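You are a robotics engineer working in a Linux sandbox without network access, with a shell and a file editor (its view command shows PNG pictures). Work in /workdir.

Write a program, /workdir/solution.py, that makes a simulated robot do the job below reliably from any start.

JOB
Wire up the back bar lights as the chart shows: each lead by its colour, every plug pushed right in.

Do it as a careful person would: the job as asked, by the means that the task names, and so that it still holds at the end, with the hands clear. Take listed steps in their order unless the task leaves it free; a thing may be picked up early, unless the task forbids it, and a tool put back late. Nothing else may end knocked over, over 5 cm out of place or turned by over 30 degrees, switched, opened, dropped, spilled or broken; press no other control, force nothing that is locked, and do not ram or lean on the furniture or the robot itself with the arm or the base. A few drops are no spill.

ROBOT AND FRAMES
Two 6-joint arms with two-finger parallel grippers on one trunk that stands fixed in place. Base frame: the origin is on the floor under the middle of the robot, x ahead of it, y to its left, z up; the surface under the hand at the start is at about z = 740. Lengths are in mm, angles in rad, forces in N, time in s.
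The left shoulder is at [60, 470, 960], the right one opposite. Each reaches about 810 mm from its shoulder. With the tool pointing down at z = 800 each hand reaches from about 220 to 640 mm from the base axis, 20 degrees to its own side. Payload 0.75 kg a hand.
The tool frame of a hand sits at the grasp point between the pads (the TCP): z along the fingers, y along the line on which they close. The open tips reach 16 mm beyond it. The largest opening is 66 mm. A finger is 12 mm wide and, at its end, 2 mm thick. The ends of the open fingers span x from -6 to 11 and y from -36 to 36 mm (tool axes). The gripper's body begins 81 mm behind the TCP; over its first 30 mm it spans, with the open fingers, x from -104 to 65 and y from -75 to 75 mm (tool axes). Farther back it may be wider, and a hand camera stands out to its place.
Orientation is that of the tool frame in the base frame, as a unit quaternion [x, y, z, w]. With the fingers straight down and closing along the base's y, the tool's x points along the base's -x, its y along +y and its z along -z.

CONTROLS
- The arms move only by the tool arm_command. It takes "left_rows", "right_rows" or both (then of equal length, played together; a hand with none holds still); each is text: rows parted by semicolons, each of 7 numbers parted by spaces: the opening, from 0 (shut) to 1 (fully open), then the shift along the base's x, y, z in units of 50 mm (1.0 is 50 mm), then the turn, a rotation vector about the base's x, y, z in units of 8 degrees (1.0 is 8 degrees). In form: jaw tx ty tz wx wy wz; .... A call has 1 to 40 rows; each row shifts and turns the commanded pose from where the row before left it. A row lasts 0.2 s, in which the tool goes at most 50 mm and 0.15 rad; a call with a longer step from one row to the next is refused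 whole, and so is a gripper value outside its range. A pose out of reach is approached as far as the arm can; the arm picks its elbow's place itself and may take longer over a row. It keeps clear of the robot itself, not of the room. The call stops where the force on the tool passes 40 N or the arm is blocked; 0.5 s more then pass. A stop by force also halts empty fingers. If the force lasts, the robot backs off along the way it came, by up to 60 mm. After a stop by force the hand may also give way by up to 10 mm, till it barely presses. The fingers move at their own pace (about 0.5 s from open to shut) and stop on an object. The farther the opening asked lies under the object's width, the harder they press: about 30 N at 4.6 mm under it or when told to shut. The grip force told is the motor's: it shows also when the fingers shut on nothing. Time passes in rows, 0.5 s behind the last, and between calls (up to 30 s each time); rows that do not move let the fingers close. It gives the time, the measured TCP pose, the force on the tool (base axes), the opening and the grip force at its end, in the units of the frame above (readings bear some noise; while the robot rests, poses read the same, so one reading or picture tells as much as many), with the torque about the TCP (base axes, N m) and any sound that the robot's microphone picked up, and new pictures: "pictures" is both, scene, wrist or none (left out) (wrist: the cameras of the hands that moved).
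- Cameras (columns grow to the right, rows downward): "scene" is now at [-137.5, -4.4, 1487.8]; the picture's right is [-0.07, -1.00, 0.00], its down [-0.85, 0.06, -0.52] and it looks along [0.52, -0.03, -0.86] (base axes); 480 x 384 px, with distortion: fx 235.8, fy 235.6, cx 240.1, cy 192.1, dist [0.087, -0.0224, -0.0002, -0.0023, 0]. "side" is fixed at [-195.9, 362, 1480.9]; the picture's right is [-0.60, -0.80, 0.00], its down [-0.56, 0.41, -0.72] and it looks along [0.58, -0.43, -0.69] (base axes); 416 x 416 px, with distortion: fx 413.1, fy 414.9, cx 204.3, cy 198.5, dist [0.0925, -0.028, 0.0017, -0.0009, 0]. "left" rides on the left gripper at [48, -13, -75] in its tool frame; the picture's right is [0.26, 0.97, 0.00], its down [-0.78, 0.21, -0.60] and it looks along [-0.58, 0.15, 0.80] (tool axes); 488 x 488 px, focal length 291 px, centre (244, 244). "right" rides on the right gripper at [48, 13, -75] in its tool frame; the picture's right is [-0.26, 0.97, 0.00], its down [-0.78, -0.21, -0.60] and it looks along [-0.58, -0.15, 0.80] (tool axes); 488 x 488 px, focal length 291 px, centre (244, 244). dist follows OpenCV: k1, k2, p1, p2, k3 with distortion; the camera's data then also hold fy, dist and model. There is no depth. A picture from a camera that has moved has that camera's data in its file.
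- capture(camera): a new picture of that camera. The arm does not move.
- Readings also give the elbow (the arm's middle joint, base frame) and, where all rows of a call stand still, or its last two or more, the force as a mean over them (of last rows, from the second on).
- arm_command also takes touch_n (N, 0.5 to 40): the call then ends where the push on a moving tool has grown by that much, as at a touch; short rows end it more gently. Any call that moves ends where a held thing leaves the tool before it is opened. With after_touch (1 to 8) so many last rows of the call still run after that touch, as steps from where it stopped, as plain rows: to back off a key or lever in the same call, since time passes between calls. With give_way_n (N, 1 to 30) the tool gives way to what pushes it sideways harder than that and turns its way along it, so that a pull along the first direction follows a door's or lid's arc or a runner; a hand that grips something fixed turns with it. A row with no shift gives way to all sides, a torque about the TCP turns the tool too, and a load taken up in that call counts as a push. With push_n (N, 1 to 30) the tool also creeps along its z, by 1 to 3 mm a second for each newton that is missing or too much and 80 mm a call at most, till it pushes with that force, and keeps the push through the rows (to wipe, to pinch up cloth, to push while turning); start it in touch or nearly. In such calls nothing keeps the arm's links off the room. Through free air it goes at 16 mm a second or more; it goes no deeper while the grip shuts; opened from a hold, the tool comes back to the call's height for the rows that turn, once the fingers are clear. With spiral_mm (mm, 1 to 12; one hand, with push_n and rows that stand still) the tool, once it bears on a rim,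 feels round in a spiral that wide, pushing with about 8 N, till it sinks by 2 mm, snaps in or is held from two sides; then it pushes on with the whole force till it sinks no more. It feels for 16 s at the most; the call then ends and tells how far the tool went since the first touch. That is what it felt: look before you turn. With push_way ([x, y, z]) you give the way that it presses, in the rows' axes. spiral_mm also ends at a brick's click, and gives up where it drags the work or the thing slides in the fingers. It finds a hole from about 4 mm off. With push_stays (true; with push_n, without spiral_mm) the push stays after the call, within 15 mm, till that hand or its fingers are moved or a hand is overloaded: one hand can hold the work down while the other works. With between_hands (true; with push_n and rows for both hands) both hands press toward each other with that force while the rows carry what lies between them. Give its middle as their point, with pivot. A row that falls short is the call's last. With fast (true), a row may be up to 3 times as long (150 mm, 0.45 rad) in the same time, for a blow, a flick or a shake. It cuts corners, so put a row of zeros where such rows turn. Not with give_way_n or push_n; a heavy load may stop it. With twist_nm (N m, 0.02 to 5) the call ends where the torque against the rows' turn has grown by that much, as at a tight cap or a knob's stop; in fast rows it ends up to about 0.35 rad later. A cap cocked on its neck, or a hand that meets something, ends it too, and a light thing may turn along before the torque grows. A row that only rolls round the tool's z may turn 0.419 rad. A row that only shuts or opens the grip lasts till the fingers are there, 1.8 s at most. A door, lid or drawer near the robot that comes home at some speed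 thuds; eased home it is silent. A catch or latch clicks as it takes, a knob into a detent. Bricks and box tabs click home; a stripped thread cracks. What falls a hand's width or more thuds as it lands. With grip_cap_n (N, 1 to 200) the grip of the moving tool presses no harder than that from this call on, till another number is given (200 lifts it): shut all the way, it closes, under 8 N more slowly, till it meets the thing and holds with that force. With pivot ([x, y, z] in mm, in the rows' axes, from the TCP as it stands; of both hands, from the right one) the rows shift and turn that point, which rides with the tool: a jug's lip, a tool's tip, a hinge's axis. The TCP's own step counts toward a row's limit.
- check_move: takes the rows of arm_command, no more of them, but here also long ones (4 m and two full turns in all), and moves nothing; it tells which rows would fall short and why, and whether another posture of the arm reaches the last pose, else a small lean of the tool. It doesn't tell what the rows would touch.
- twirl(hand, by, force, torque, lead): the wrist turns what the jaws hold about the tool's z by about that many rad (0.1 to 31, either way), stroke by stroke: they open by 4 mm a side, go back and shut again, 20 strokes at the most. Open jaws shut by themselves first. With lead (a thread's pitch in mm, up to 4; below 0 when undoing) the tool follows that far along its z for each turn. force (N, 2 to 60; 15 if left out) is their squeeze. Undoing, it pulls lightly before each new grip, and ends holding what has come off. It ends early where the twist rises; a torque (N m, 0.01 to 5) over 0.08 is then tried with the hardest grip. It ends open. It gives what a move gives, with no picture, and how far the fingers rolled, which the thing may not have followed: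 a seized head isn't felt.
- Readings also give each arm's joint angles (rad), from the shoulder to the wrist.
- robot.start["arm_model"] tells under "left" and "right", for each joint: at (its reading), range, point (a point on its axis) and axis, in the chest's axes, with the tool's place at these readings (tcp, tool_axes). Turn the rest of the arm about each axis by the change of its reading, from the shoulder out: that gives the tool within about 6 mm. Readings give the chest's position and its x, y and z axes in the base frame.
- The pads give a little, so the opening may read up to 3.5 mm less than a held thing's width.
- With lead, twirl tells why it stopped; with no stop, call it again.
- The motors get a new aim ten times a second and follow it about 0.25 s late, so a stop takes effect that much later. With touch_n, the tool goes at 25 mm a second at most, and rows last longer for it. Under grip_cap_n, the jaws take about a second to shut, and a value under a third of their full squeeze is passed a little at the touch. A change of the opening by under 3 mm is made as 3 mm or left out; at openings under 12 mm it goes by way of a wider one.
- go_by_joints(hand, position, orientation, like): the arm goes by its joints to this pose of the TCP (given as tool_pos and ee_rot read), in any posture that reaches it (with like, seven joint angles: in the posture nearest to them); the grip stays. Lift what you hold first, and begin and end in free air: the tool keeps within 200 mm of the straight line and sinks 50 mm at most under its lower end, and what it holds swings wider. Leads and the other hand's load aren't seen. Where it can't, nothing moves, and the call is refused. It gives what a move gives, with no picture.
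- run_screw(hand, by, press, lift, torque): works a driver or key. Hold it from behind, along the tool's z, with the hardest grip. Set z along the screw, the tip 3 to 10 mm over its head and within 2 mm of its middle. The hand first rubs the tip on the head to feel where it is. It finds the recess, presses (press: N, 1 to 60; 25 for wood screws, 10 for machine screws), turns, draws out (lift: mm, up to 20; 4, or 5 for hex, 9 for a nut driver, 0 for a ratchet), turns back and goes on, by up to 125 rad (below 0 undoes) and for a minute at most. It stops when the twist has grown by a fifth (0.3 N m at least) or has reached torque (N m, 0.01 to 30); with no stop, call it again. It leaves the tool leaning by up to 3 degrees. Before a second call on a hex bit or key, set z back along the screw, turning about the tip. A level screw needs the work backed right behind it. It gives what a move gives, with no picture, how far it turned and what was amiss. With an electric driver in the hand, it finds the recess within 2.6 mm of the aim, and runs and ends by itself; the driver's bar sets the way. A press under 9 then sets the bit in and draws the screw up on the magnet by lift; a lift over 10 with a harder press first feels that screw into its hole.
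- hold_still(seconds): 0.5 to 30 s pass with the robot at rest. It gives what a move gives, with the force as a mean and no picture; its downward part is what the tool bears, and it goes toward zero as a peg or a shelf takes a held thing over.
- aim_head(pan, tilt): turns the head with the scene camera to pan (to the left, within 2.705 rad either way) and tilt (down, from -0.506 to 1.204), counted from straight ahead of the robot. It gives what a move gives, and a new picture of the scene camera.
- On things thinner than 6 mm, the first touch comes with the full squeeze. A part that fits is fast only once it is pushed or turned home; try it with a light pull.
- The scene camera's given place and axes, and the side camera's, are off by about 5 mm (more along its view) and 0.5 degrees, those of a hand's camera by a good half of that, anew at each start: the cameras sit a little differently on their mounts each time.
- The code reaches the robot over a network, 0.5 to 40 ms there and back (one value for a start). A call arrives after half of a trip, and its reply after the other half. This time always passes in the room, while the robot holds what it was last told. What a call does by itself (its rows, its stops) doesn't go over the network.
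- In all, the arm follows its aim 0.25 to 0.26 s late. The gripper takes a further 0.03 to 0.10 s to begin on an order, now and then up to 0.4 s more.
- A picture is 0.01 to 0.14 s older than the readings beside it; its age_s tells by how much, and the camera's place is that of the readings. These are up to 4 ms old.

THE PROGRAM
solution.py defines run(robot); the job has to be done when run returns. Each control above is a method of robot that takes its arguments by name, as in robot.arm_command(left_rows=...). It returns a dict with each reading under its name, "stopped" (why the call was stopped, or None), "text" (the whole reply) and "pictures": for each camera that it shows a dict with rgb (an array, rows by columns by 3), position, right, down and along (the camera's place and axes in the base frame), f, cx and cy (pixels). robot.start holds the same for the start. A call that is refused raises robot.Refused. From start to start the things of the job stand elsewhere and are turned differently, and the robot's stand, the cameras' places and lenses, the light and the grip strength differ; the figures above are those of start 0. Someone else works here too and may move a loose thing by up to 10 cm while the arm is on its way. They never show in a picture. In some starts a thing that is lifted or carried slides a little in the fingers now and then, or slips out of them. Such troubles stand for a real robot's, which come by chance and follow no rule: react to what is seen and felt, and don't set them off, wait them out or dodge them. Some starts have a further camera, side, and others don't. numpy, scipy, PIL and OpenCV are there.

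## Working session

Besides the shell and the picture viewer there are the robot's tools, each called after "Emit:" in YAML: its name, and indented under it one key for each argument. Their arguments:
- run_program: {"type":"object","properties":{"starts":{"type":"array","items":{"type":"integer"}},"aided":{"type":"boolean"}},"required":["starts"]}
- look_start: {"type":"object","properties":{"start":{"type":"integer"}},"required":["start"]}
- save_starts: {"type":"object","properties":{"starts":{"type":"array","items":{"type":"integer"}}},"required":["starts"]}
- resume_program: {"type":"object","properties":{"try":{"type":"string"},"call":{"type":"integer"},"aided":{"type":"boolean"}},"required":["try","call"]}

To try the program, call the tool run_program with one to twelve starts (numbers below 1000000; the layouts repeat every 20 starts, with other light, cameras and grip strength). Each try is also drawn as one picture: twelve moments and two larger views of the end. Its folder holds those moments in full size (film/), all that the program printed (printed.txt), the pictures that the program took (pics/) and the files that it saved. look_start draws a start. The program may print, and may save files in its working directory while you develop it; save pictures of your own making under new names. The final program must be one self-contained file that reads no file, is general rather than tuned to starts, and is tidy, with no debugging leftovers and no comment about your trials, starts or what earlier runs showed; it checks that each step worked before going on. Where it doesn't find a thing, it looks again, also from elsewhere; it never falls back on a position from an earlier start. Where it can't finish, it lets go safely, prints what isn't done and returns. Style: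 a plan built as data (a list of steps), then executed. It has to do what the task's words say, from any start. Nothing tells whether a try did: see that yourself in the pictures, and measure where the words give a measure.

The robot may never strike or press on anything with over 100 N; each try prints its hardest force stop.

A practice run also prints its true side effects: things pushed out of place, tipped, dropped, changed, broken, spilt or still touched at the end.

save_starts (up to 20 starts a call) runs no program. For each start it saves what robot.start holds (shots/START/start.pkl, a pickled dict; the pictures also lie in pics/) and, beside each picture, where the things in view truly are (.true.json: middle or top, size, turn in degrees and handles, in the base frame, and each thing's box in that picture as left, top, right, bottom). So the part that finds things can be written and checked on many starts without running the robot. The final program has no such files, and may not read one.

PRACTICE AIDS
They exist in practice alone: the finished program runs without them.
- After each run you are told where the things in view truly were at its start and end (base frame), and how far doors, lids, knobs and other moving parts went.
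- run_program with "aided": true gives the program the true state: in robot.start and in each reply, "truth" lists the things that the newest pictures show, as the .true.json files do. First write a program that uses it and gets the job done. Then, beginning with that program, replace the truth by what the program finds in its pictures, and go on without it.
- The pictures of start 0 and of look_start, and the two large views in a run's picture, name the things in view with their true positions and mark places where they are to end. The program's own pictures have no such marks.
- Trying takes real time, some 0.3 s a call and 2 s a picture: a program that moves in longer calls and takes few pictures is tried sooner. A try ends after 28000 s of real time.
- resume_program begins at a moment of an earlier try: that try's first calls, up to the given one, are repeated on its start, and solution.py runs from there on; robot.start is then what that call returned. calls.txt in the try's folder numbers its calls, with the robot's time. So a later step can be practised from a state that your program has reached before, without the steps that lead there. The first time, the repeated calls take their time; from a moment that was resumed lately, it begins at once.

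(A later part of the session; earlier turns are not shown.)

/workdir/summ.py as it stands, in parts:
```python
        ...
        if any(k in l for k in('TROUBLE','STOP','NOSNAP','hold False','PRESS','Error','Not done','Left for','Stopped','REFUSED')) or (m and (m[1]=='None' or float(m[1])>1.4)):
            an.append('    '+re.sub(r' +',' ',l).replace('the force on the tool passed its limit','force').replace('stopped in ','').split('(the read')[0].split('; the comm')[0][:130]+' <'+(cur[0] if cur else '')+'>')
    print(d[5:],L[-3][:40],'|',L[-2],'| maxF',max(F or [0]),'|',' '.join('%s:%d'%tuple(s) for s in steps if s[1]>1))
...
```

```bash
cd /workdir; for s in 17 32; do grep -A3 "PRESS" runs/013_start$s/out.txt | grep -v "^--\|PRESS" | cut -c1-150 | sed 's/stopped in row//; s/the force on the tool passed its limit//; s/(the read.*//' | head -42; echo; done
```

```text
 64 push from [5.2 0.  0. ] [-8.6 -5.7  3.6] w 5.9
 73     SNAP True 5.3/7,-2 5.6/12,-5 6.8/15,-5 6.9/20,-10 7.1/20,-6 8.0/25,-9 10.8/29,-8* 11.1/31,-9 10.7/3,-3
 75 gap shelf light -0.4 [ 0.4  1.  -0.2] 0.19 [ 38  69 -33] 3
111 push from [5.5 0.  0. ] [-7.4 -3.5  4.2] w 6.0
118     SNAP True 5.4/13,-6 5.7/16,-6 6.5/14,-2 7.7/17,-4 10.9/21,-5* 11.1/26,-6 10.7/-1,1
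120 gap menu light -0.3 [ 0.3 -0.2  0. ] 0.27 [ 36  82 -31] 4
148 push from [5.8 0.  0. ] [-6.  -1.5  4. ] w 5.9
157     SNAP True 5.9/12,-2 5.9/16,-2 6.6/16,0 7.1/18,0 7.2/24,-5 8.7/19,-2 11.3/26,-3* 11.5/33,-3 11.2/-1,2
159 gap till light -0.8 [0.8 0.  0.2] 0.22 [ 28  61 -33] 2
188 push from [5.2 0.  0. ] [-6.3 -5.6  3.9] w 5.9
197 STOP  2 (right hand):  at 40 N 
197     SNAP True 5.3/8,-6 5.4/16,-9 5.5/17,-8 5.7/21,-10 5.9/20,-5 6.2/25,-8 6.5/26,-7 7.3/28,-7 10.8/3,-2*
226 push from [5.1 0.  0. ] [-4.9 -4.5  3.1] w 6.1
232     SNAP True 5.2/8,-5 5.4/16,-11 6.8/17,-12 10.3/18,-9* 10.6/24,-10 10.4/-2,2
234 gap splitter B 0.4 [-0.4 -0.2  0.1] 0.22 [ 34  88 -30] 3
262 push from [6.2 0.  0. ] [-6.7 -7.2  3.2] w 6.1
268     SNAP True 6.3/11,-9 6.7/16,-13 7.2/16,-9 10.7/18,-8* 11.5/22,-11 11.1/3,-3
270 gap splitter A -0.3 [ 0.3 -0.5  0. ] 0.22 [ 34  87 -34] 3
323 push from [7.3 0.  0. ] [-6.4  5.6  4. ] w 6.0
330 STOP  2 (left hand):  at 40 N 
330     NOSNAP True 7.3/12,11 7.5/16,10 7.6/21,11 7.7/26,11 7.9/22,4 8.1/35,14 9.2/-0,0
338 push from [7.4 0.  0. ] [-6.7  6.   4.1] w 6.2
345 STOP  2 (left hand):  at 40 N 
345     NOSNAP True 7.4/10,7 7.5/16,11 7.7/16,6 7.8/20,9 7.9/25,10 8.1/32,14 8.5/-0,0
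353 push from [7.6 0.  0. ] [-4.7  4.1  4. ] w 5.9
359 STOP  2 (left hand):  at 40 N 
359     NOSNAP True 7.6/11,9 7.7/16,9 7.7/18,7 7.9/24,11 8.1/29,13 9.5/0,0
367 push from [7.3 0.  0. ] [-8.6  8.2  4.4] w 5.7
375 STOP  2 (left hand):  at 40 N 
375     SNAP True 7.4/12,11 7.4/16,10 7.4/16,6 7.7/20,10 7.7/24,10 7.8/26,8 8.4/30,10 9.7/1,1*
406 push from [5.6 0.  0. ] [-7.5  6.3  3. ] w 6.0
413     SNAP True 5.7/9,4 5.8/14,8 6.2/18,8 6.5/18,8 9.6/18,6* 10.8/24,8 10.6/2,2
415 gap dimmer IN -0.1 [ 0.1 -1.3 -0.4] 0.30 [ 32  63 -39] 4
444 push from [5. 0. 0.] [-5.9  2.9  3.8] w 5.9
453     SNAP True 5.3/11,7 5.4/12,3 5.6/15,2 5.9/18,2 6.4/22,5 6.6/29,8 11.5/31,3* 11.6/37,8 11.3/-2,-3
455 gap power pack OUT -0.4 [ 0.4 -0.  -0.2] 0.36 [ 31  64 -39] 3

 69 push from [5. 0. 0.] [-5.7 -3.5  4.4] w 5.7
 78     SNAP True 5.0/11,-7 5.1/10,-3 5.3/13,-1 5.2/19,-7 5.2/24,-9 5.4/27,-7 10.9/29,-5* 11.1/38,-7 10.5/-0,-1
 80 gap shelf light 0.7 [-0.7  0.2  0. ] 0.30 [ 40  90 -39] 5
116 push from [5.1 0.  0. ] [-6.1 -2.8  4. ] w 5.5
124     SNAP True 5.2/7,-0 5.4/17,-7 5.7/17,-6 6.1/21,-5 8.5/21,-6 10.4/25,-4* 10.7/32,-6 10.2/-2,2
126 gap menu light 0.4 [-0.4  0.3 -0.4] 0.38 [ 38  82 -39] 5
171 push from [5.8 0.  0. ] [-6.7 -1.3  4.5] w 5.3
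179     SNAP True 5.8/11,-3 5.7/16,-4 6.1/18,-1 6.2/19,0 6.6/28,-5 10.8/29,-1* 10.9/34,-2 10.7/-2,4
181 gap till light 0.3 [-0.3  0.   0.2] 0.37 [ 26  72 -33] 2
208 push from [5.3 0.  0. ] [-8.  -8.1  3.6] w 5.7
221 STOP  2 (right hand): the arm was blocked; the commanded pose is now the measured one
221     SNAP True 5.3/11,-8 5.5/11,-4 5.4/16,-10 5.8/9,2 5.8/10,-1 6.1/9,1 6.0/18,-11 6.1/19,-8 6.2/22,-10 6.2/24,-10 6.3/28,-10 10.8/36,-10* 10.8/-2,
250 push from [5.2 0.  0. ] [ -9.1 -10.8   3.3] w 5.7
263 STOP  2 (right hand):  at 40 N 
263     NOSNAP True 5.3/13,-13 5.5/16,-14 5.5/13,-6 5.8/14,-6 6.0/18,-9 6.2/14,-0 6.2/16,-4 6.2/22,-12 6.2/18,-3 6.3/20,-4 6.2/30,-18 6.4/33,-10 8.6/2
294 push from [6.4 0.  0. ] [-5.4 -6.5  2.6] w 5.5
302 STOP  2 (right hand):  at 40 N 
302     NOSNAP True 6.3/13,-14 6.6/16,-13 6.6/15,-9 6.8/15,-2 6.8/17,-2 7.0/21,-6 7.3/31,-17 7.4/-3,4
311 push from [5.6 0.  0. ] [-7.6  9.4  2.9] w 5.7
319 STOP  1 (left hand): the arm was blocked; the commanded pose is now the measured one
319     NOSNAP True 5.8/12,13 6.0/13,9 5.9/14,8 6.1/21,15 6.3/25,16 6.4/27,14 6.6/30,14 6.2/4,4
328 push from [6.6 0.  0. ] [ -8.8 -11.3   3.3] w 5.5
333 STOP  2 (right hand):  at 40 N 
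333     NOSNAP True 6.7/13,-12 6.8/17,-15 7.0/23,-19 7.1/27,-18 7.2/-0,-0
342 push from [5.5 0.  0. ] [-8.  10.1  3.1] w 5.5
350 STOP  2 (left hand):  at 40 N 
350     NOSNAP True 5.6/9,10 5.5/15,15 5.6/19,15 5.9/25,18 5.9/19,5 6.0/20,5 6.1/25,12 6.0/0,2
359 push from [ 6.9  0.  -0. ] [ -8.2 -10.6   3.2] w 5.7
365 STOP  2 (right hand):  at 40 N 
365     NOSNAP True 7.2/6,-3 7.2/15,-16 7.2/21,-20 7.2/19,-11 7.4/27,-19 7.4/-3,6
374 push from [6.1 0.  0. ] [-8.4 10.4  3.5] w 5.7
384 STOP  2 (left hand): the arm was blocked; the commanded pose is now the measured one
384     NOSNAP True 6.2/13,14 6.2/14,13 6.3/15,8 6.6/23,16 6.9/22,12 7.4/22,8 7.4/22,5 7.6/24,9 7.7/26,10 7.2/2,4
393 push from [6.9 0.  0. ] [-7.  -8.9  2.9] w 5.5
400 STOP  2 (right hand):  at 40 N 
400     NOSNAP True 7.0/14,-14 7.0/9,-3 7.1/17,-15 7.2/16,-8 7.2/25,-16 7.6/30,-18 8.5/-8,11
409 push from [6.2 0.  0. ] [-5.7  7.1  3.2] w 5.7
416 STOP  2 (left hand):  at 40 N 
416     NOSNAP True 6.2/9,10 6.3/13,11 6.4/13,5 6.5/14,6 6.9/19,9 7.0/28,17 7.4/-3,-6
425 push from [7.2 0.  0. ] [-3.9 -4.3  3.3] w 5.9
431 STOP  2 (right hand): the arm was blocked; the commanded pose is now the measured one
431     NOSNAP True 7.2/4,-2 7.4/16,-16 7.4/13,-6 7.2/22,-14 8.0/30,-17 8.0/-1,0
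```

```bash
cd /workdir && awk '/===== yellow shelf/{f=1} f' runs/013_start16/out.txt | cut -c1-140 | grep -v "choose" | head -60
```

```text
 40 ===== yellow shelf light {('r', 30): 1.4, ('r', 35): 1.4, ('r', 25): 1.4}
 75 find 24 ['(316,362,93°)0.51/0.96']
 77 close_in 1s left behind 3 pitch 30 roll 0 FIT clutter 0.00 cost 4.4 plug (317,360,92°) [0.94]
 80 take w 11.5 N 32.3 miss [1.1 0.5 0.3]
 81 hold True [ 1.9  0.2 -0.9] pitch -0.9 0.24 [ 76  84 -46] w 11.5 tip [-1.6 -2.5] roll -24
 83 push from [-3.8  0.4 -0.4] [-9.5 13.2  3.4] w 11.5
 92     NOSNAP True -1.8/9,13 -1.5/10,12 -0.8/10,13 0.6/11,14 3.0/12,14 4.4/7,3 5.0/15,17 7.3/20,19 7.2/-6,-9
 94 gap shelf light -2.8 [2.8 0.6 0. ] 0.07 [19 32  3] 3
 94 ===== red menu light {('r', 20): 0.0, ('r', 15): 0.2, ('r', 25): 0.2}
 97 find 2 ['(418,-111,-87°)0.89/0.89']
 99 close_in 0s right behind 3 pitch 20 roll 0 FIT clutter 0.00 cost 0.0 plug (418,-110,-88°) [0.97]
102 take w 11.5 N 32.0 miss [-0.6 -0.7  0.5]
103 hold True [ 0.7  0.  -0.7] pitch -0.0 0.30 [ 75  76 -45] w 11.5 tip [-2.6 -3.4] roll 0
107 push from [-3.1 -0.1  0.5] [-8.7 -7.   0.6] w 11.5
116     NOSNAP True -2.0/9,-7 -1.5/7,-6 -0.2/8,-6 1.2/9,-7 2.1/10,-7 2.9/10,-6 5.0/15,-8 5.6/12,-3 5.7/-8,6
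118 gap menu light 4.7 [-4.7 -0.  -0.1] 0.27 [ 58  87 -46] 4
118 TROUBLE in attempt : the red plug isn't right in
119 gap menu light 5.0 [-5.   0.2  0.2] 0.26 [ 62  89 -50] 3
120 gap menu light 4.8 [-4.8  0.2 -0.2] 0.30 [ 65  85 -55] 3
120 PRESS HOME 4.800000000000051
124 push from [5.2 0.1 0. ] [-4.3 -3.1  3.5] w 5.8
132     SNAP True 5.3/12,-8 5.6/13,-5 5.7/14,-4 5.8/16,-4 6.5/22,-8 10.8/26,-7* 10.9/30,-9 10.5/7,-4
134 gap menu light -0.0 [ 0.   0.  -0.2] 0.25 [ 37  80 -31] 2
134 ===== blue till light {('r', 15): 0.2, ('r', 10): 0.5, ('r', 20): 0.5}
138 find 4 ['(323,-241,-95°)0.73/0.73']
140 close_in 1s right behind 3 pitch 15 roll 0 FIT clutter 0.00 cost 0.2 plug (323,-241,-96°) [0.89]
143 take w 11.5 N 32.4 miss [0.9 0.2 1. ]
144 hold True [ 1.2 -0.  -0.5] pitch -0.0 0.27 [ 66  79 -44] w 11.5 tip [-1.9 -3.6] roll 0
149 push from [-3.   0.3  0.4] [-8.9 -4.5  1. ] w 11.5
158     NOSNAP True -1.1/5,-3 -0.5/8,-5 0.5/8,-4 1.8/8,-3 3.2/14,-5 3.8/15,-4 4.6/17,-5 5.4/25,-8 5.4/-3,1
160 gap till light 4.2 [-4.2  0.2 -0.1] 0.26 [ 61  80 -49] 3
160 TROUBLE in attempt : the blue plug isn't right in
161 gap till light 4.3 [-4.3  0.2  0. ] 0.26 [ 56  77 -48] 2
162 gap till light 4.3 [-4.3  0.3  0. ] 0.27 [ 61  75 -54] 3
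162 PRESS HOME 4.29999999999999
166 push from [5.7 0.1 0. ] [-5.2 -1.6  4.1] w 6.1
174     SNAP True 5.7/14,-6 5.7/15,-3 5.8/21,-6 5.9/24,-6 6.7/26,-6 10.8/36,-6* 10.8/36,-2 10.4/-4,3
176 gap till light 0.5 [-0.5  0.2  0.2] 0.24 [ 37  77 -32] 2
176 ===== yellow splitter C {('l', 30): 1.3, ('l', 25): 1.3, ('l', 35): 1.4}
213 find 24 ['(397,-20,171°)0.37/0.37']
249 TROUBLE in find : no yellow plug is in sight
288 TROUBLE in find : no yellow plug is in sight
325 TROUBLE in find : no yellow plug is in sight
364 TROUBLE in find : no yellow plug is in sight
401 TROUBLE in find : no yellow plug is in sight
440 TROUBLE in find : no yellow plug is in sight
477 TROUBLE in find : no yellow plug is in sight
516 TROUBLE in find : no yellow plug is in sight
553 TROUBLE in find : no yellow plug is in sight
Left for later: no yellow plug is in sight.
553 ===== blue splitter B {('l', 25): 0.2, ('l', 20): 0.3, ('l', 30): 0.5}
554 find 1 ['(363,180,86°)0.84/0.84']
556 close_in 0s left behind 30 pitch 0 roll 0 relay clutter 0.00 cost 10.8 plug (363,178,86°) [0.88]
559 take w 3.8 N 31.3 miss [ 2.  -0.3 -0.2]
559 rest at 0s (432,181,90°)
564 find 1 ['(433,178,82°)0.82/0.82']
566 close_in 0s left behind 3 pitch 25 roll 0 FIT clutter 0.00 cost 0.2 plug (434,177,82°) [0.89]
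569 take w 11.5 N 31.9 miss [ 0.5 -0.8  0.2]
570 hold True [ 0.5  0.  -0.3] pitch -0.0 0.30 [ 71  75 -47] w 11.5 tip [-1.  -3.7] roll 0
573 push from [-4.1  0.2 -1.1] [-8.1  9.6  2.2] w 11.5
```

```bash
cd /workdir && ls && wc -l src/*.py && cat build.sh mkdev.sh
```

```text
__pycache__
build.sh
dev.py
devlog.py
ed.py
exp009.py
fing.py
fr.py
fr2.py
hooks.py
hull.py
kfit.py
kin.py
mkdev.sh
mont.py
ortho.py
ortho2.py
pics
plot.py
runs
sfm.py
shots
sol.py
solution.py
src
src_010
src_012
start0
summ.py
t_ba.py
t_ba2.py
t_board.py
t_body.py
t_c9.py
t_c9b.py
t_cal.py
t_chart.py
t_ci.py
t_close.py
t_col.py
t_dump.py
t_ev.py
t_fit.py
t_fit2.py
t_fit3.py
t_fit4.py
t_force.py
t_fp.py
t_grip.py
t_hold.py
t_k.py
t_kp.py
t_kp2.py
t_kp3.py
t_lay.py
t_mk.py
t_mk2.py
t_off.py
t_pic.py
t_plug.py
t_plugdim.py
t_push.py
t_rest.py
t_rest2.py
t_sag.py
t_txt.py
t_under.py
v
  207 src/p1_geometry.py
  222 src/p2_board.py
  218 src/p3_calibration.py
  327 src/p4_plugs.py
  166 src/p5_arm.py
  186 src/p6_rig.py
  161 src/p7_grips.py
  333 src/p8_job.py
   63 src/p9_plan.py
 1883 total
#!/bin/bash
cd /workdir; cat src/p[0-9]*.py > sol.py
#!/bin/bash
cd /workdir; ./build.sh; cat sol.py hooks.py > solution.py; python3 -c "import solution"
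```

```bash
cd /workdir && cat src/p8*.py src/p9*.py
```

```text
# ---------------------------------------------------------------- handling a lead

class Handling:
    """Finding, taking and laying down one end of a lead: the one toward side (1: the left).
    A step's own work is its attempt(), which tells whether the step is done."""

    ATTEMPTS = 10

    def __init__(self, rig, colour, side, near_y, ways):
        self.rig, self.colour, self.side, self.near_y, self.ways = rig, colour, side, near_y, ways
        self.plugged = rig.surroundings.plugged
        self.anchor = next((socket for socket, plug in self.plugged.items() if plug == colour), None)
        self.scene = self.start = None
        self.tried, self.missed, self.offset, self.laid = [], [], 0, 0

    def carry_out(self):
        trouble = Trouble(f"the {self.colour} lead won't come to lie well")
        for _ in range(self.ATTEMPTS):
            try:
                if self.attempt():
                    return
            except Trouble as newest:
                trouble = newest
                self.let_go()
        raise trouble

    def candidates(self):
        """The likeliest loose plugs as (rank, plug, score), best first. The other end of the
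        lead ranks low, since wiring the ends crosswise would coil the cord."""
        ranked = []
        for plug, score in self.scene.plugs:
            if self.anchor:
                far = distance(plug.p, seat(self.rig.board, self.anchor).p) > CORDS[self.colour] + 45
                doubt = 1.0 if far else 0.0
            else:
                others = [other for other, match in self.scene.plugs if other is not plug and match > 0.7]
                outward = (plug.p - others[0].p if others else plug.R[:, 0])[1] * self.side
                doubt = 0.0 if outward > 0 else 0.45
            doubt += sum(0.2 for place in self.missed if distance(place, plug.p) < 15)
            ranked.append((score - doubt, plug, score))
        return sorted((entry for entry in ranked if entry[0] > 0), key=lambda entry: -entry[0])[:3]

    def find(self):
        """Looks over the table till the plug is plain to see, or all of it has been seen."""
        ranked = []
        for self.scene in self.rig.survey(self.colour, self.near_y, self.offset):
            ranked = self.candidates()
            if ranked and ranked[0][0] > np.interp(len(self.scene.looks), [3, 4, 10], [0.78, 0.64, 0.56]):
                break
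        else:
            self.offset = 60 if self.offset <= 0 else -60
        if not ranked:
            raise Trouble(f"no {self.colour} plug is in sight")
        self.near_y = self.rig.board.inner(ranked[0][1].p)[1]
        return ranked

    def bias(self, grip):
        return sum(1.5 for tool in self.tried if tool.is_near(grip.tool, 8, 0.25))

    def spots(self, plug, score):
        return spots_of(self.scene, plug, score, max(self.laid - 1, 0))

    def choose(self, ranked):
        for _, plug, score in ranked:
            grip = best_grip(self.rig.arms.values(), self.spots(plug, score), self.ways, self.bias)
            if grip is not None:
                return grip
            self.missed.append(plug.p)
        raise Trouble(f"the {self.colour} lead can't be gripped")

    def close_in(self, grip):
        """Brings the hand over the grip, looking and choosing afresh until it is lined up."""
        rig, arm = self.rig, grip.arm
        rig.park(*rig.others(arm))
        for height in (55, 28, 28, 28, 28):
            arm.opening = grip.spot.opening
            hover = grip.tool.shifted(-grip.down * height)
            lined_up = arm.tool.is_near(hover, 45, 0.15)
            travel = [] if lined_up else arm.route(hover.shifted(-grip.down * 25), TRAVEL_Z)
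            rig.move({arm: travel + stroke(hover, grip.down, 25)}, look=True)
            last, plug = grip, grip.spot.plug
            found = [match for match in self.scene.add(*rig.table_view(arm), plug.p, (30, 30))
                     if match[1] > 0.4 and distance(match[0].p, plug.p) < 25][:1]
            if found:
                self.scene.forget(plug)
                self.scene.note(found)
            grip = best_grip([arm], self.spots(*(found[0] if found else (plug, 0))), self.ways,
                             lambda new: self.bias(new) + 0.7 * (not new.tool.is_near(last.tool, 5, 0.12)))
            if grip is None or (last.spot.on_plug and not found):
                self.tried.append(last.tool)
                self.missed.append(plug.p)
                raise Trouble(f"the {self.colour} plug isn't to be had where it was seen")
            if height < 30 and arm.tool.is_near(grip.tool.shifted(-grip.down * height), 4, 0.07):
                break
        return grip

    def take(self, grip):
        """Shuts the fingers on the lead and lifts it."""
        rig, arm = self.rig, grip.arm
        self.tried.append(grip.tool)
        self.start, arm.opening = grip.spot.plug, grip.spot.opening
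        rig.move({arm: stroke(grip.tool.shifted(grip.down * 1.5), grip.down, 45)})
        rig.set_fingers(arm, 0)
        arm.held = grip.held(arm.tool)
        rig.move({arm: [arm.tool.shifted(-grip.down * height) for height in (4, 12, 25, 40)]})
        if not arm.holds_something:
            raise Trouble(f"the fingers missed the {self.colour} lead")

    def lay_down(self, arm, place):
        tool = place * arm.held.inverse()
        tool.p[2] += max(TABLE_Z + 1 - tool.outer(finger_skins(arm.width))[:, 2].min(), 0)
        self.rig.move({arm: arm.route(tool.shifted(EZ * 40), TRAVEL_Z) + stroke(tool.shifted(EZ * 14), -EZ, 26)})
        self.rig.move({arm: stroke(tool, -EZ, 30)})
        self.release(arm, EZ)
        self.near_y = self.rig.board.inner(place.p)[1]
        self.laid += 1

    def release(self, arm, way, look=False):
        self.rig.set_fingers(arm, min(arm.width + 12, FULL_WIDTH))
        arm.held = None
        self.rig.move({arm: [arm.tool.shifted(way * height) for height in (6, 18, 40, 65)]}, look)

    def let_go(self):
        """After something went wrong: puts back what is held, or else lets go of it where it is."""
        for arm in self.rig.arms.values():
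            if arm.held is not None and arm.holds_something:
                with suppress(Trouble):
                    self.lay_down(arm, self.start)
            if arm.held is not None:
                with suppress(Trouble):
                    self.release(arm, EZ)


class SetAside(Handling):
    """Draws a loose lead out to the far left, into a lane at this x of the board."""

    def __init__(self, rig, colour, lane):
        super().__init__(rig, colour, 1, ASIDE_Y if colour in rig.aside else 200, {})
        self.goal = rig.board.outer([lane, ASIDE_Y, PLUG_RADIUS])

    def bias(self, grip):
        return super().bias(grip) + 3 * (grip.arm.side < 0)

    def attempt(self):
        if self.anchor:
            return True
        ranked = self.find()
        if self.near_y > ASIDE_Y - 60:
            self.rig.aside.add(self.colour)
            return True
        grip = self.close_in(self.choose(ranked))
        self.take(grip)
        place = resting_place(grip.arm, self.scene, [(self.rig.arms["left"], 0)],
                              lambda places, yaw: distance(places, self.goal) / 15 + 3 * abs(wrap(yaw - np.pi / 2)))
        self.lay_down(grip.arm, place or self.start)
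        return False


class PlugIn(Handling):
    """Gets one plug of a lead right into a socket."""

    def __init__(self, rig, colour, socket):
        other, = set(CHART[colour]) - {socket}
        y, other_y = SOCKETS[socket][1], SOCKETS[other][1]
        side = np.sign(y - other_y)
        if other in rig.surroundings.plugged:
            y = other_y + side * (CORDS[colour] - 30)
        elif colour in rig.aside:
            y = ASIDE_Y - CORDS[colour]
        super().__init__(rig, colour, side, y, ways_in(rig, socket))
        self.socket, self.roll = socket, 0

    def attempt(self):
        rig = self.rig
        if self.socket in rig.doubtful:
            gap = rig.inspect(self.socket, self.colour)
            if gap is not None:
                return self.settle(gap if gap < SEATED else self.press_home(gap))
            rig.doubtful.remove(self.socket)
        if self.socket in self.plugged:
            return True
        if not self.ways:
            raise Trouble(f"the {self.socket} socket is out of reach")
        grip = self.close_in(self.choose(self.find()))
        arm = grip.arm
        self.take(grip)
        for _ in range(2):
            if not (grip.fit and self.line_up(arm)):
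                break
            rig.doubtful.add(self.socket)
            if self.push(arm):
                return self.settle(self.leave(arm))
            rig.move({arm: between(arm.tool, self.at(arm, 35), 6)})
            rig.doubtful.remove(self.socket)
            self.distrust(arm)
        self.lay_down(arm, resting_place(arm, self.scene, self.ways, self.dislike) or self.start)
        return False

    def distrust(self, arm):
        self.ways = {way: cost + 0.7 * (way[0] is arm) for way, cost in self.ways.items()}

    def dislike(self, places, yaw):
        """What speaks against laying the plug at these places for a better grip. It should move
        a little way, with its cord drawn out behind it, and stay out of the loops of wired leads."""
        board, start = self.rig.board, self.start
        far_end = seat(board, self.anchor).outer([-80, 0, 0]) if self.anchor else start.outer([-250, 0, 0])
        moved, span = distance(places, start.p), distance(places, far_end)
        cost = (np.abs(wrap(yaw - np.arctan2(*(places - far_end).T[1::-1]))) + 0.5 * abs(wrap(yaw - yaw_of(start)))
                + moved / 150 + np.maximum(60 - moved, 0) / 10
                + np.maximum(distance(start.p, far_end) - span, 0) / 150)
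        x, y, _ = board.inner(places).T
        for colour, ends in CHART.items():
            if all(socket in self.plugged for socket in ends):
                low, high = sorted(SOCKETS[socket][1] for socket in ends)
                depth = 50 + np.sqrt(CORDS[colour] ** 2 - (high - low) ** 2) / 2
                cost += 8 * ((x > -depth) & (y > low - 30) & (y < high + 30))
        if self.anchor:
            return np.where(span > CORDS[self.colour] - 30, np.inf, cost)
        return cost + np.maximum(self.side * (y - SOCKETS[self.socket][1]), 0) / 60

    def posed(self, gap):
        return rolled(seat(self.rig.board, self.socket, gap), self.roll)

    def at(self, arm, gap):
        """The tool's pose that puts the pin's tip gap mm before the socket."""
        return self.posed(gap + PLUG_TIP - PLUG_FRONT) * arm.held.inverse()

    def has_way_in(self, arm):
        way = way_in(arm, self.rig.board, self.socket, arm.held) if 10.4 < arm.width < 13 else None
        if way:
            self.roll = way[1]
        return bool(way)

    def check_hold(self, arm):
        """Measures how the plug sits in the fingers. Tells whether it can be pushed in so."""
        view = self.rig.view(arm)
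        guess = arm.tool * arm.held
        plug, score = Outline(view).in_hand(guess)
        _, tail, _ = Silhouette(view, self.rig.evidence(arm, view)[self.colour], plug, 4).shares(plug)
        if score < 0.1 or tail < 0.15 or not guess.is_near(plug, 12, 0.55):
            return False
        arm.held = arm.tool.inverse() * plug
        along, _, under = arm.held.inner([PAD_X, 0, FINGER[0, 2]])
        return abs(along) < 11 and under < -1.0 and self.has_way_in(arm)

    def line_up(self, arm):
        """Carries the plug to just before its socket. Tells whether it is fit to go in."""
        rig, way = self.rig, self.rig.board.R[:, 0]
        if not self.has_way_in(arm):
            return False
        travel = [] if arm.tool.is_near(self.at(arm, 55), 40, 0.3) else arm.route(self.at(arm, 75), TRAVEL_Z - 10)
        rig.move({arm: travel + stroke(self.at(arm, 55), way, 20)}, look=True)
        if not self.check_hold(arm):
            return False
        for shift in ([0, 0, 0], [0, 0, 8], [-5, 6, 14], [-5, -6, 14], [-15, 0, 30]):
            rig.move({arm: stroke(self.at(arm, 14).shifted(shift), way, 35)}, look=True)
            if rig.view(arm).marks:
                break
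        else:
            raise Trouble(f"the {self.socket} socket isn't in sight")
        for _ in range(4):
            rig.move({arm: stroke(self.at(arm, 4), way, 22)}, look=True)
            rig.view(arm)
            if arm.tool.is_near(self.at(arm, 4), 1.2, 0.015):
                break
        return True

    def push(self, arm, inside=False):
        """Pushes the plug straight in, harder step by step, till it snaps home or gets no
        farther. Tells whether its pin got into the socket, which it may be already."""
        rig, way = self.rig, self.rig.board.R[:, 0]
        first, idle, sent = arm.tool, arm.force, np.zeros(6)
        steps_left, snapped, depths = 30, False, []
        while steps_left > 0:
            tool, target, load = arm.tool, self.at(arm, 0), arm.force - idle
            miss = (target * arm.held).p - (tool * arm.held).p
            depth, thrust = -miss @ way, -load @ way
            depths.append(depth)
            at_rim = not inside and len(depths) > 3 and depth < min(5, depths[-4] + 0.6) and thrust > 10
            if at_rim or thrust > 32 + 8 * inside or depth > 15 + 3 * inside:
                break
            aside, press = miss + depth * way, 2.0 * way * (depth > 0)
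            if depth > 3:  # the socket guides the pin now, so the hand yields to it
                aside *= 1 - 1 / max(np.linalg.norm(aside), 1)
                press += 0.35 * (load + thrust * way)
            if inside and thrust > 20 and not snapped:
                press += 5.0 * way
            step = np.r_[1.2 * way + np.clip(0.7 * aside, -1.5, 1.5), 0.6 * tool.twist_to(target)]
            step += arm.chain.give(arm.q, press)
            sent += step
            steps_left -= 1
            if rig.send({arm: [arm.row(step[:3], step[3:])]}):
                return depth > 4
            if not snapped and "snap" in str(rig.reply.get("heard")):
                snapped, steps_left = True, 1
        lead = sent - np.r_[arm.tool.p - first.p - 3 * way, first.twist_to(arm.tool)]
        rig.send({arm: [arm.row(-lead[:3] / 3, -lead[3:] / 3)] * 3})
        return snapped or depth > 5

    def leave(self, arm):
        """Lets go of the plug in the socket and measures what it lacks of being right in."""
        self.release(arm, -arm.tool.R[:, 2], look=True)
        return self.rig.gap_in(arm, self.rig.view(arm), self.socket, self.colour)

    def settle(self, gap):
        if gap is None or gap >= SEATED:
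            raise Trouble(f"the {self.colour} plug isn't right in")
        self.rig.doubtful.discard(self.socket)
        self.plugged[self.socket] = self.colour
        return True

    def press_home(self, gap):
        """Pushes a plug that hangs in the socket right in. The fingers shut behind its body,
        so it can't slide in them."""
        rig = self.rig
        arm, pitch = min(self.ways, key=lambda way: self.ways[way] + abs(way[1] - 20) / 5)
        self.distrust(arm)
        _, self.roll = way_in(arm, rig.board, self.socket, plain_hold(pitch)) or (None, 0)
        rig.park(*rig.others(arm))
        arm.opening = 2 * PLUG_RADIUS + 9
        for height in (30, 18, 0):
            tool = self.posed(gap) * tail_hold(pitch).inverse()
            down = tool.R[:, 2]
            travel = arm.route(tool.shifted(-down * 55), TRAVEL_Z) if height == 30 else []
            rig.move({arm: travel + stroke(tool.shifted(-down * height), down, 25)}, look=True)
            rig.view(arm)
        rig.set_fingers(arm, 0)
        arm.held = arm.tool.inverse() * self.posed(gap)
        if arm.holds_something:
            self.push(arm, inside=True)
        return self.leave(arm)


# ---------------------------------------------------------------- the job

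# What the wiring chart shows: each lead's colour and the sockets that it joins, left one first.
CHART = {
    "black": ("power pack OUT", "dimmer IN"),
    "white": ("dimmer OUT", "splitter IN"),
    "red": ("splitter A", "menu light"),
    "blue": ("splitter B", "till light"),
    "yellow": ("splitter C", "shelf light"),
}
ASIDE_Y = 590.0
LANES = {"black": -75.0, "white": -170.0}


def make_plan():
    """The steps as (action, colour, place). A wired lead forms a loop that would trap any plug
    lying in it. So the short leads wait at the far left while the long ones are drawn over to
    the lights, and then each plug goes in on the free side of those before it."""
    plan = [(SetAside, colour, lane) for colour, lane in LANES.items()]
    plan += [(PlugIn, colour, CHART[colour][1]) for colour in ("yellow", "red", "blue")]
    plan += [(PlugIn, colour, CHART[colour][0]) for colour in ("yellow", "blue", "red")]
    plan += [(SetAside, "black", LANES["black"])]
    plan += [(PlugIn, colour, socket) for colour in ("white", "black") for socket in CHART[colour][::-1]]
    return plan


def check_all(rig):
    """Looks at every plug once more, and takes those that have worked loose off the list."""
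    for socket, colour in sorted(rig.surroundings.plugged.items(), key=lambda item: SOCKETS[item[0]][1]):
        gap = rig.inspect(socket, colour)
        if gap is None or gap >= SEATED:
            del rig.surroundings.plugged[socket]
            rig.doubtful.add(socket)


def wire_up(rig):
    rig.calibrate()
    for _ in range(3):
        for action, colour, place in make_plan():
            try:
                action(rig, colour, place).carry_out()
            except Trouble as trouble:
                print(f"Left for later: {trouble}.")
        with suppress(Trouble):
            check_all(rig)
        if len(rig.surroundings.plugged) == len(SOCKETS):
            return


def run(robot):
    rig = None
    try:
        rig = Rig(robot)
        wire_up(rig)
    except Trouble as trouble:
        print(f"Stopped: {trouble}.")
    plugged = rig.surroundings.plugged if rig else {}
    if rig:
        with suppress(Trouble):
            rig.park(*rig.arms.values())
    undone = [f"{colour} lead into {socket}" for colour, ends in CHART.items() for socket in ends
              if socket not in plugged]
    print("Not done: " + "; ".join(undone) if undone else "Every plug is right in.")
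```

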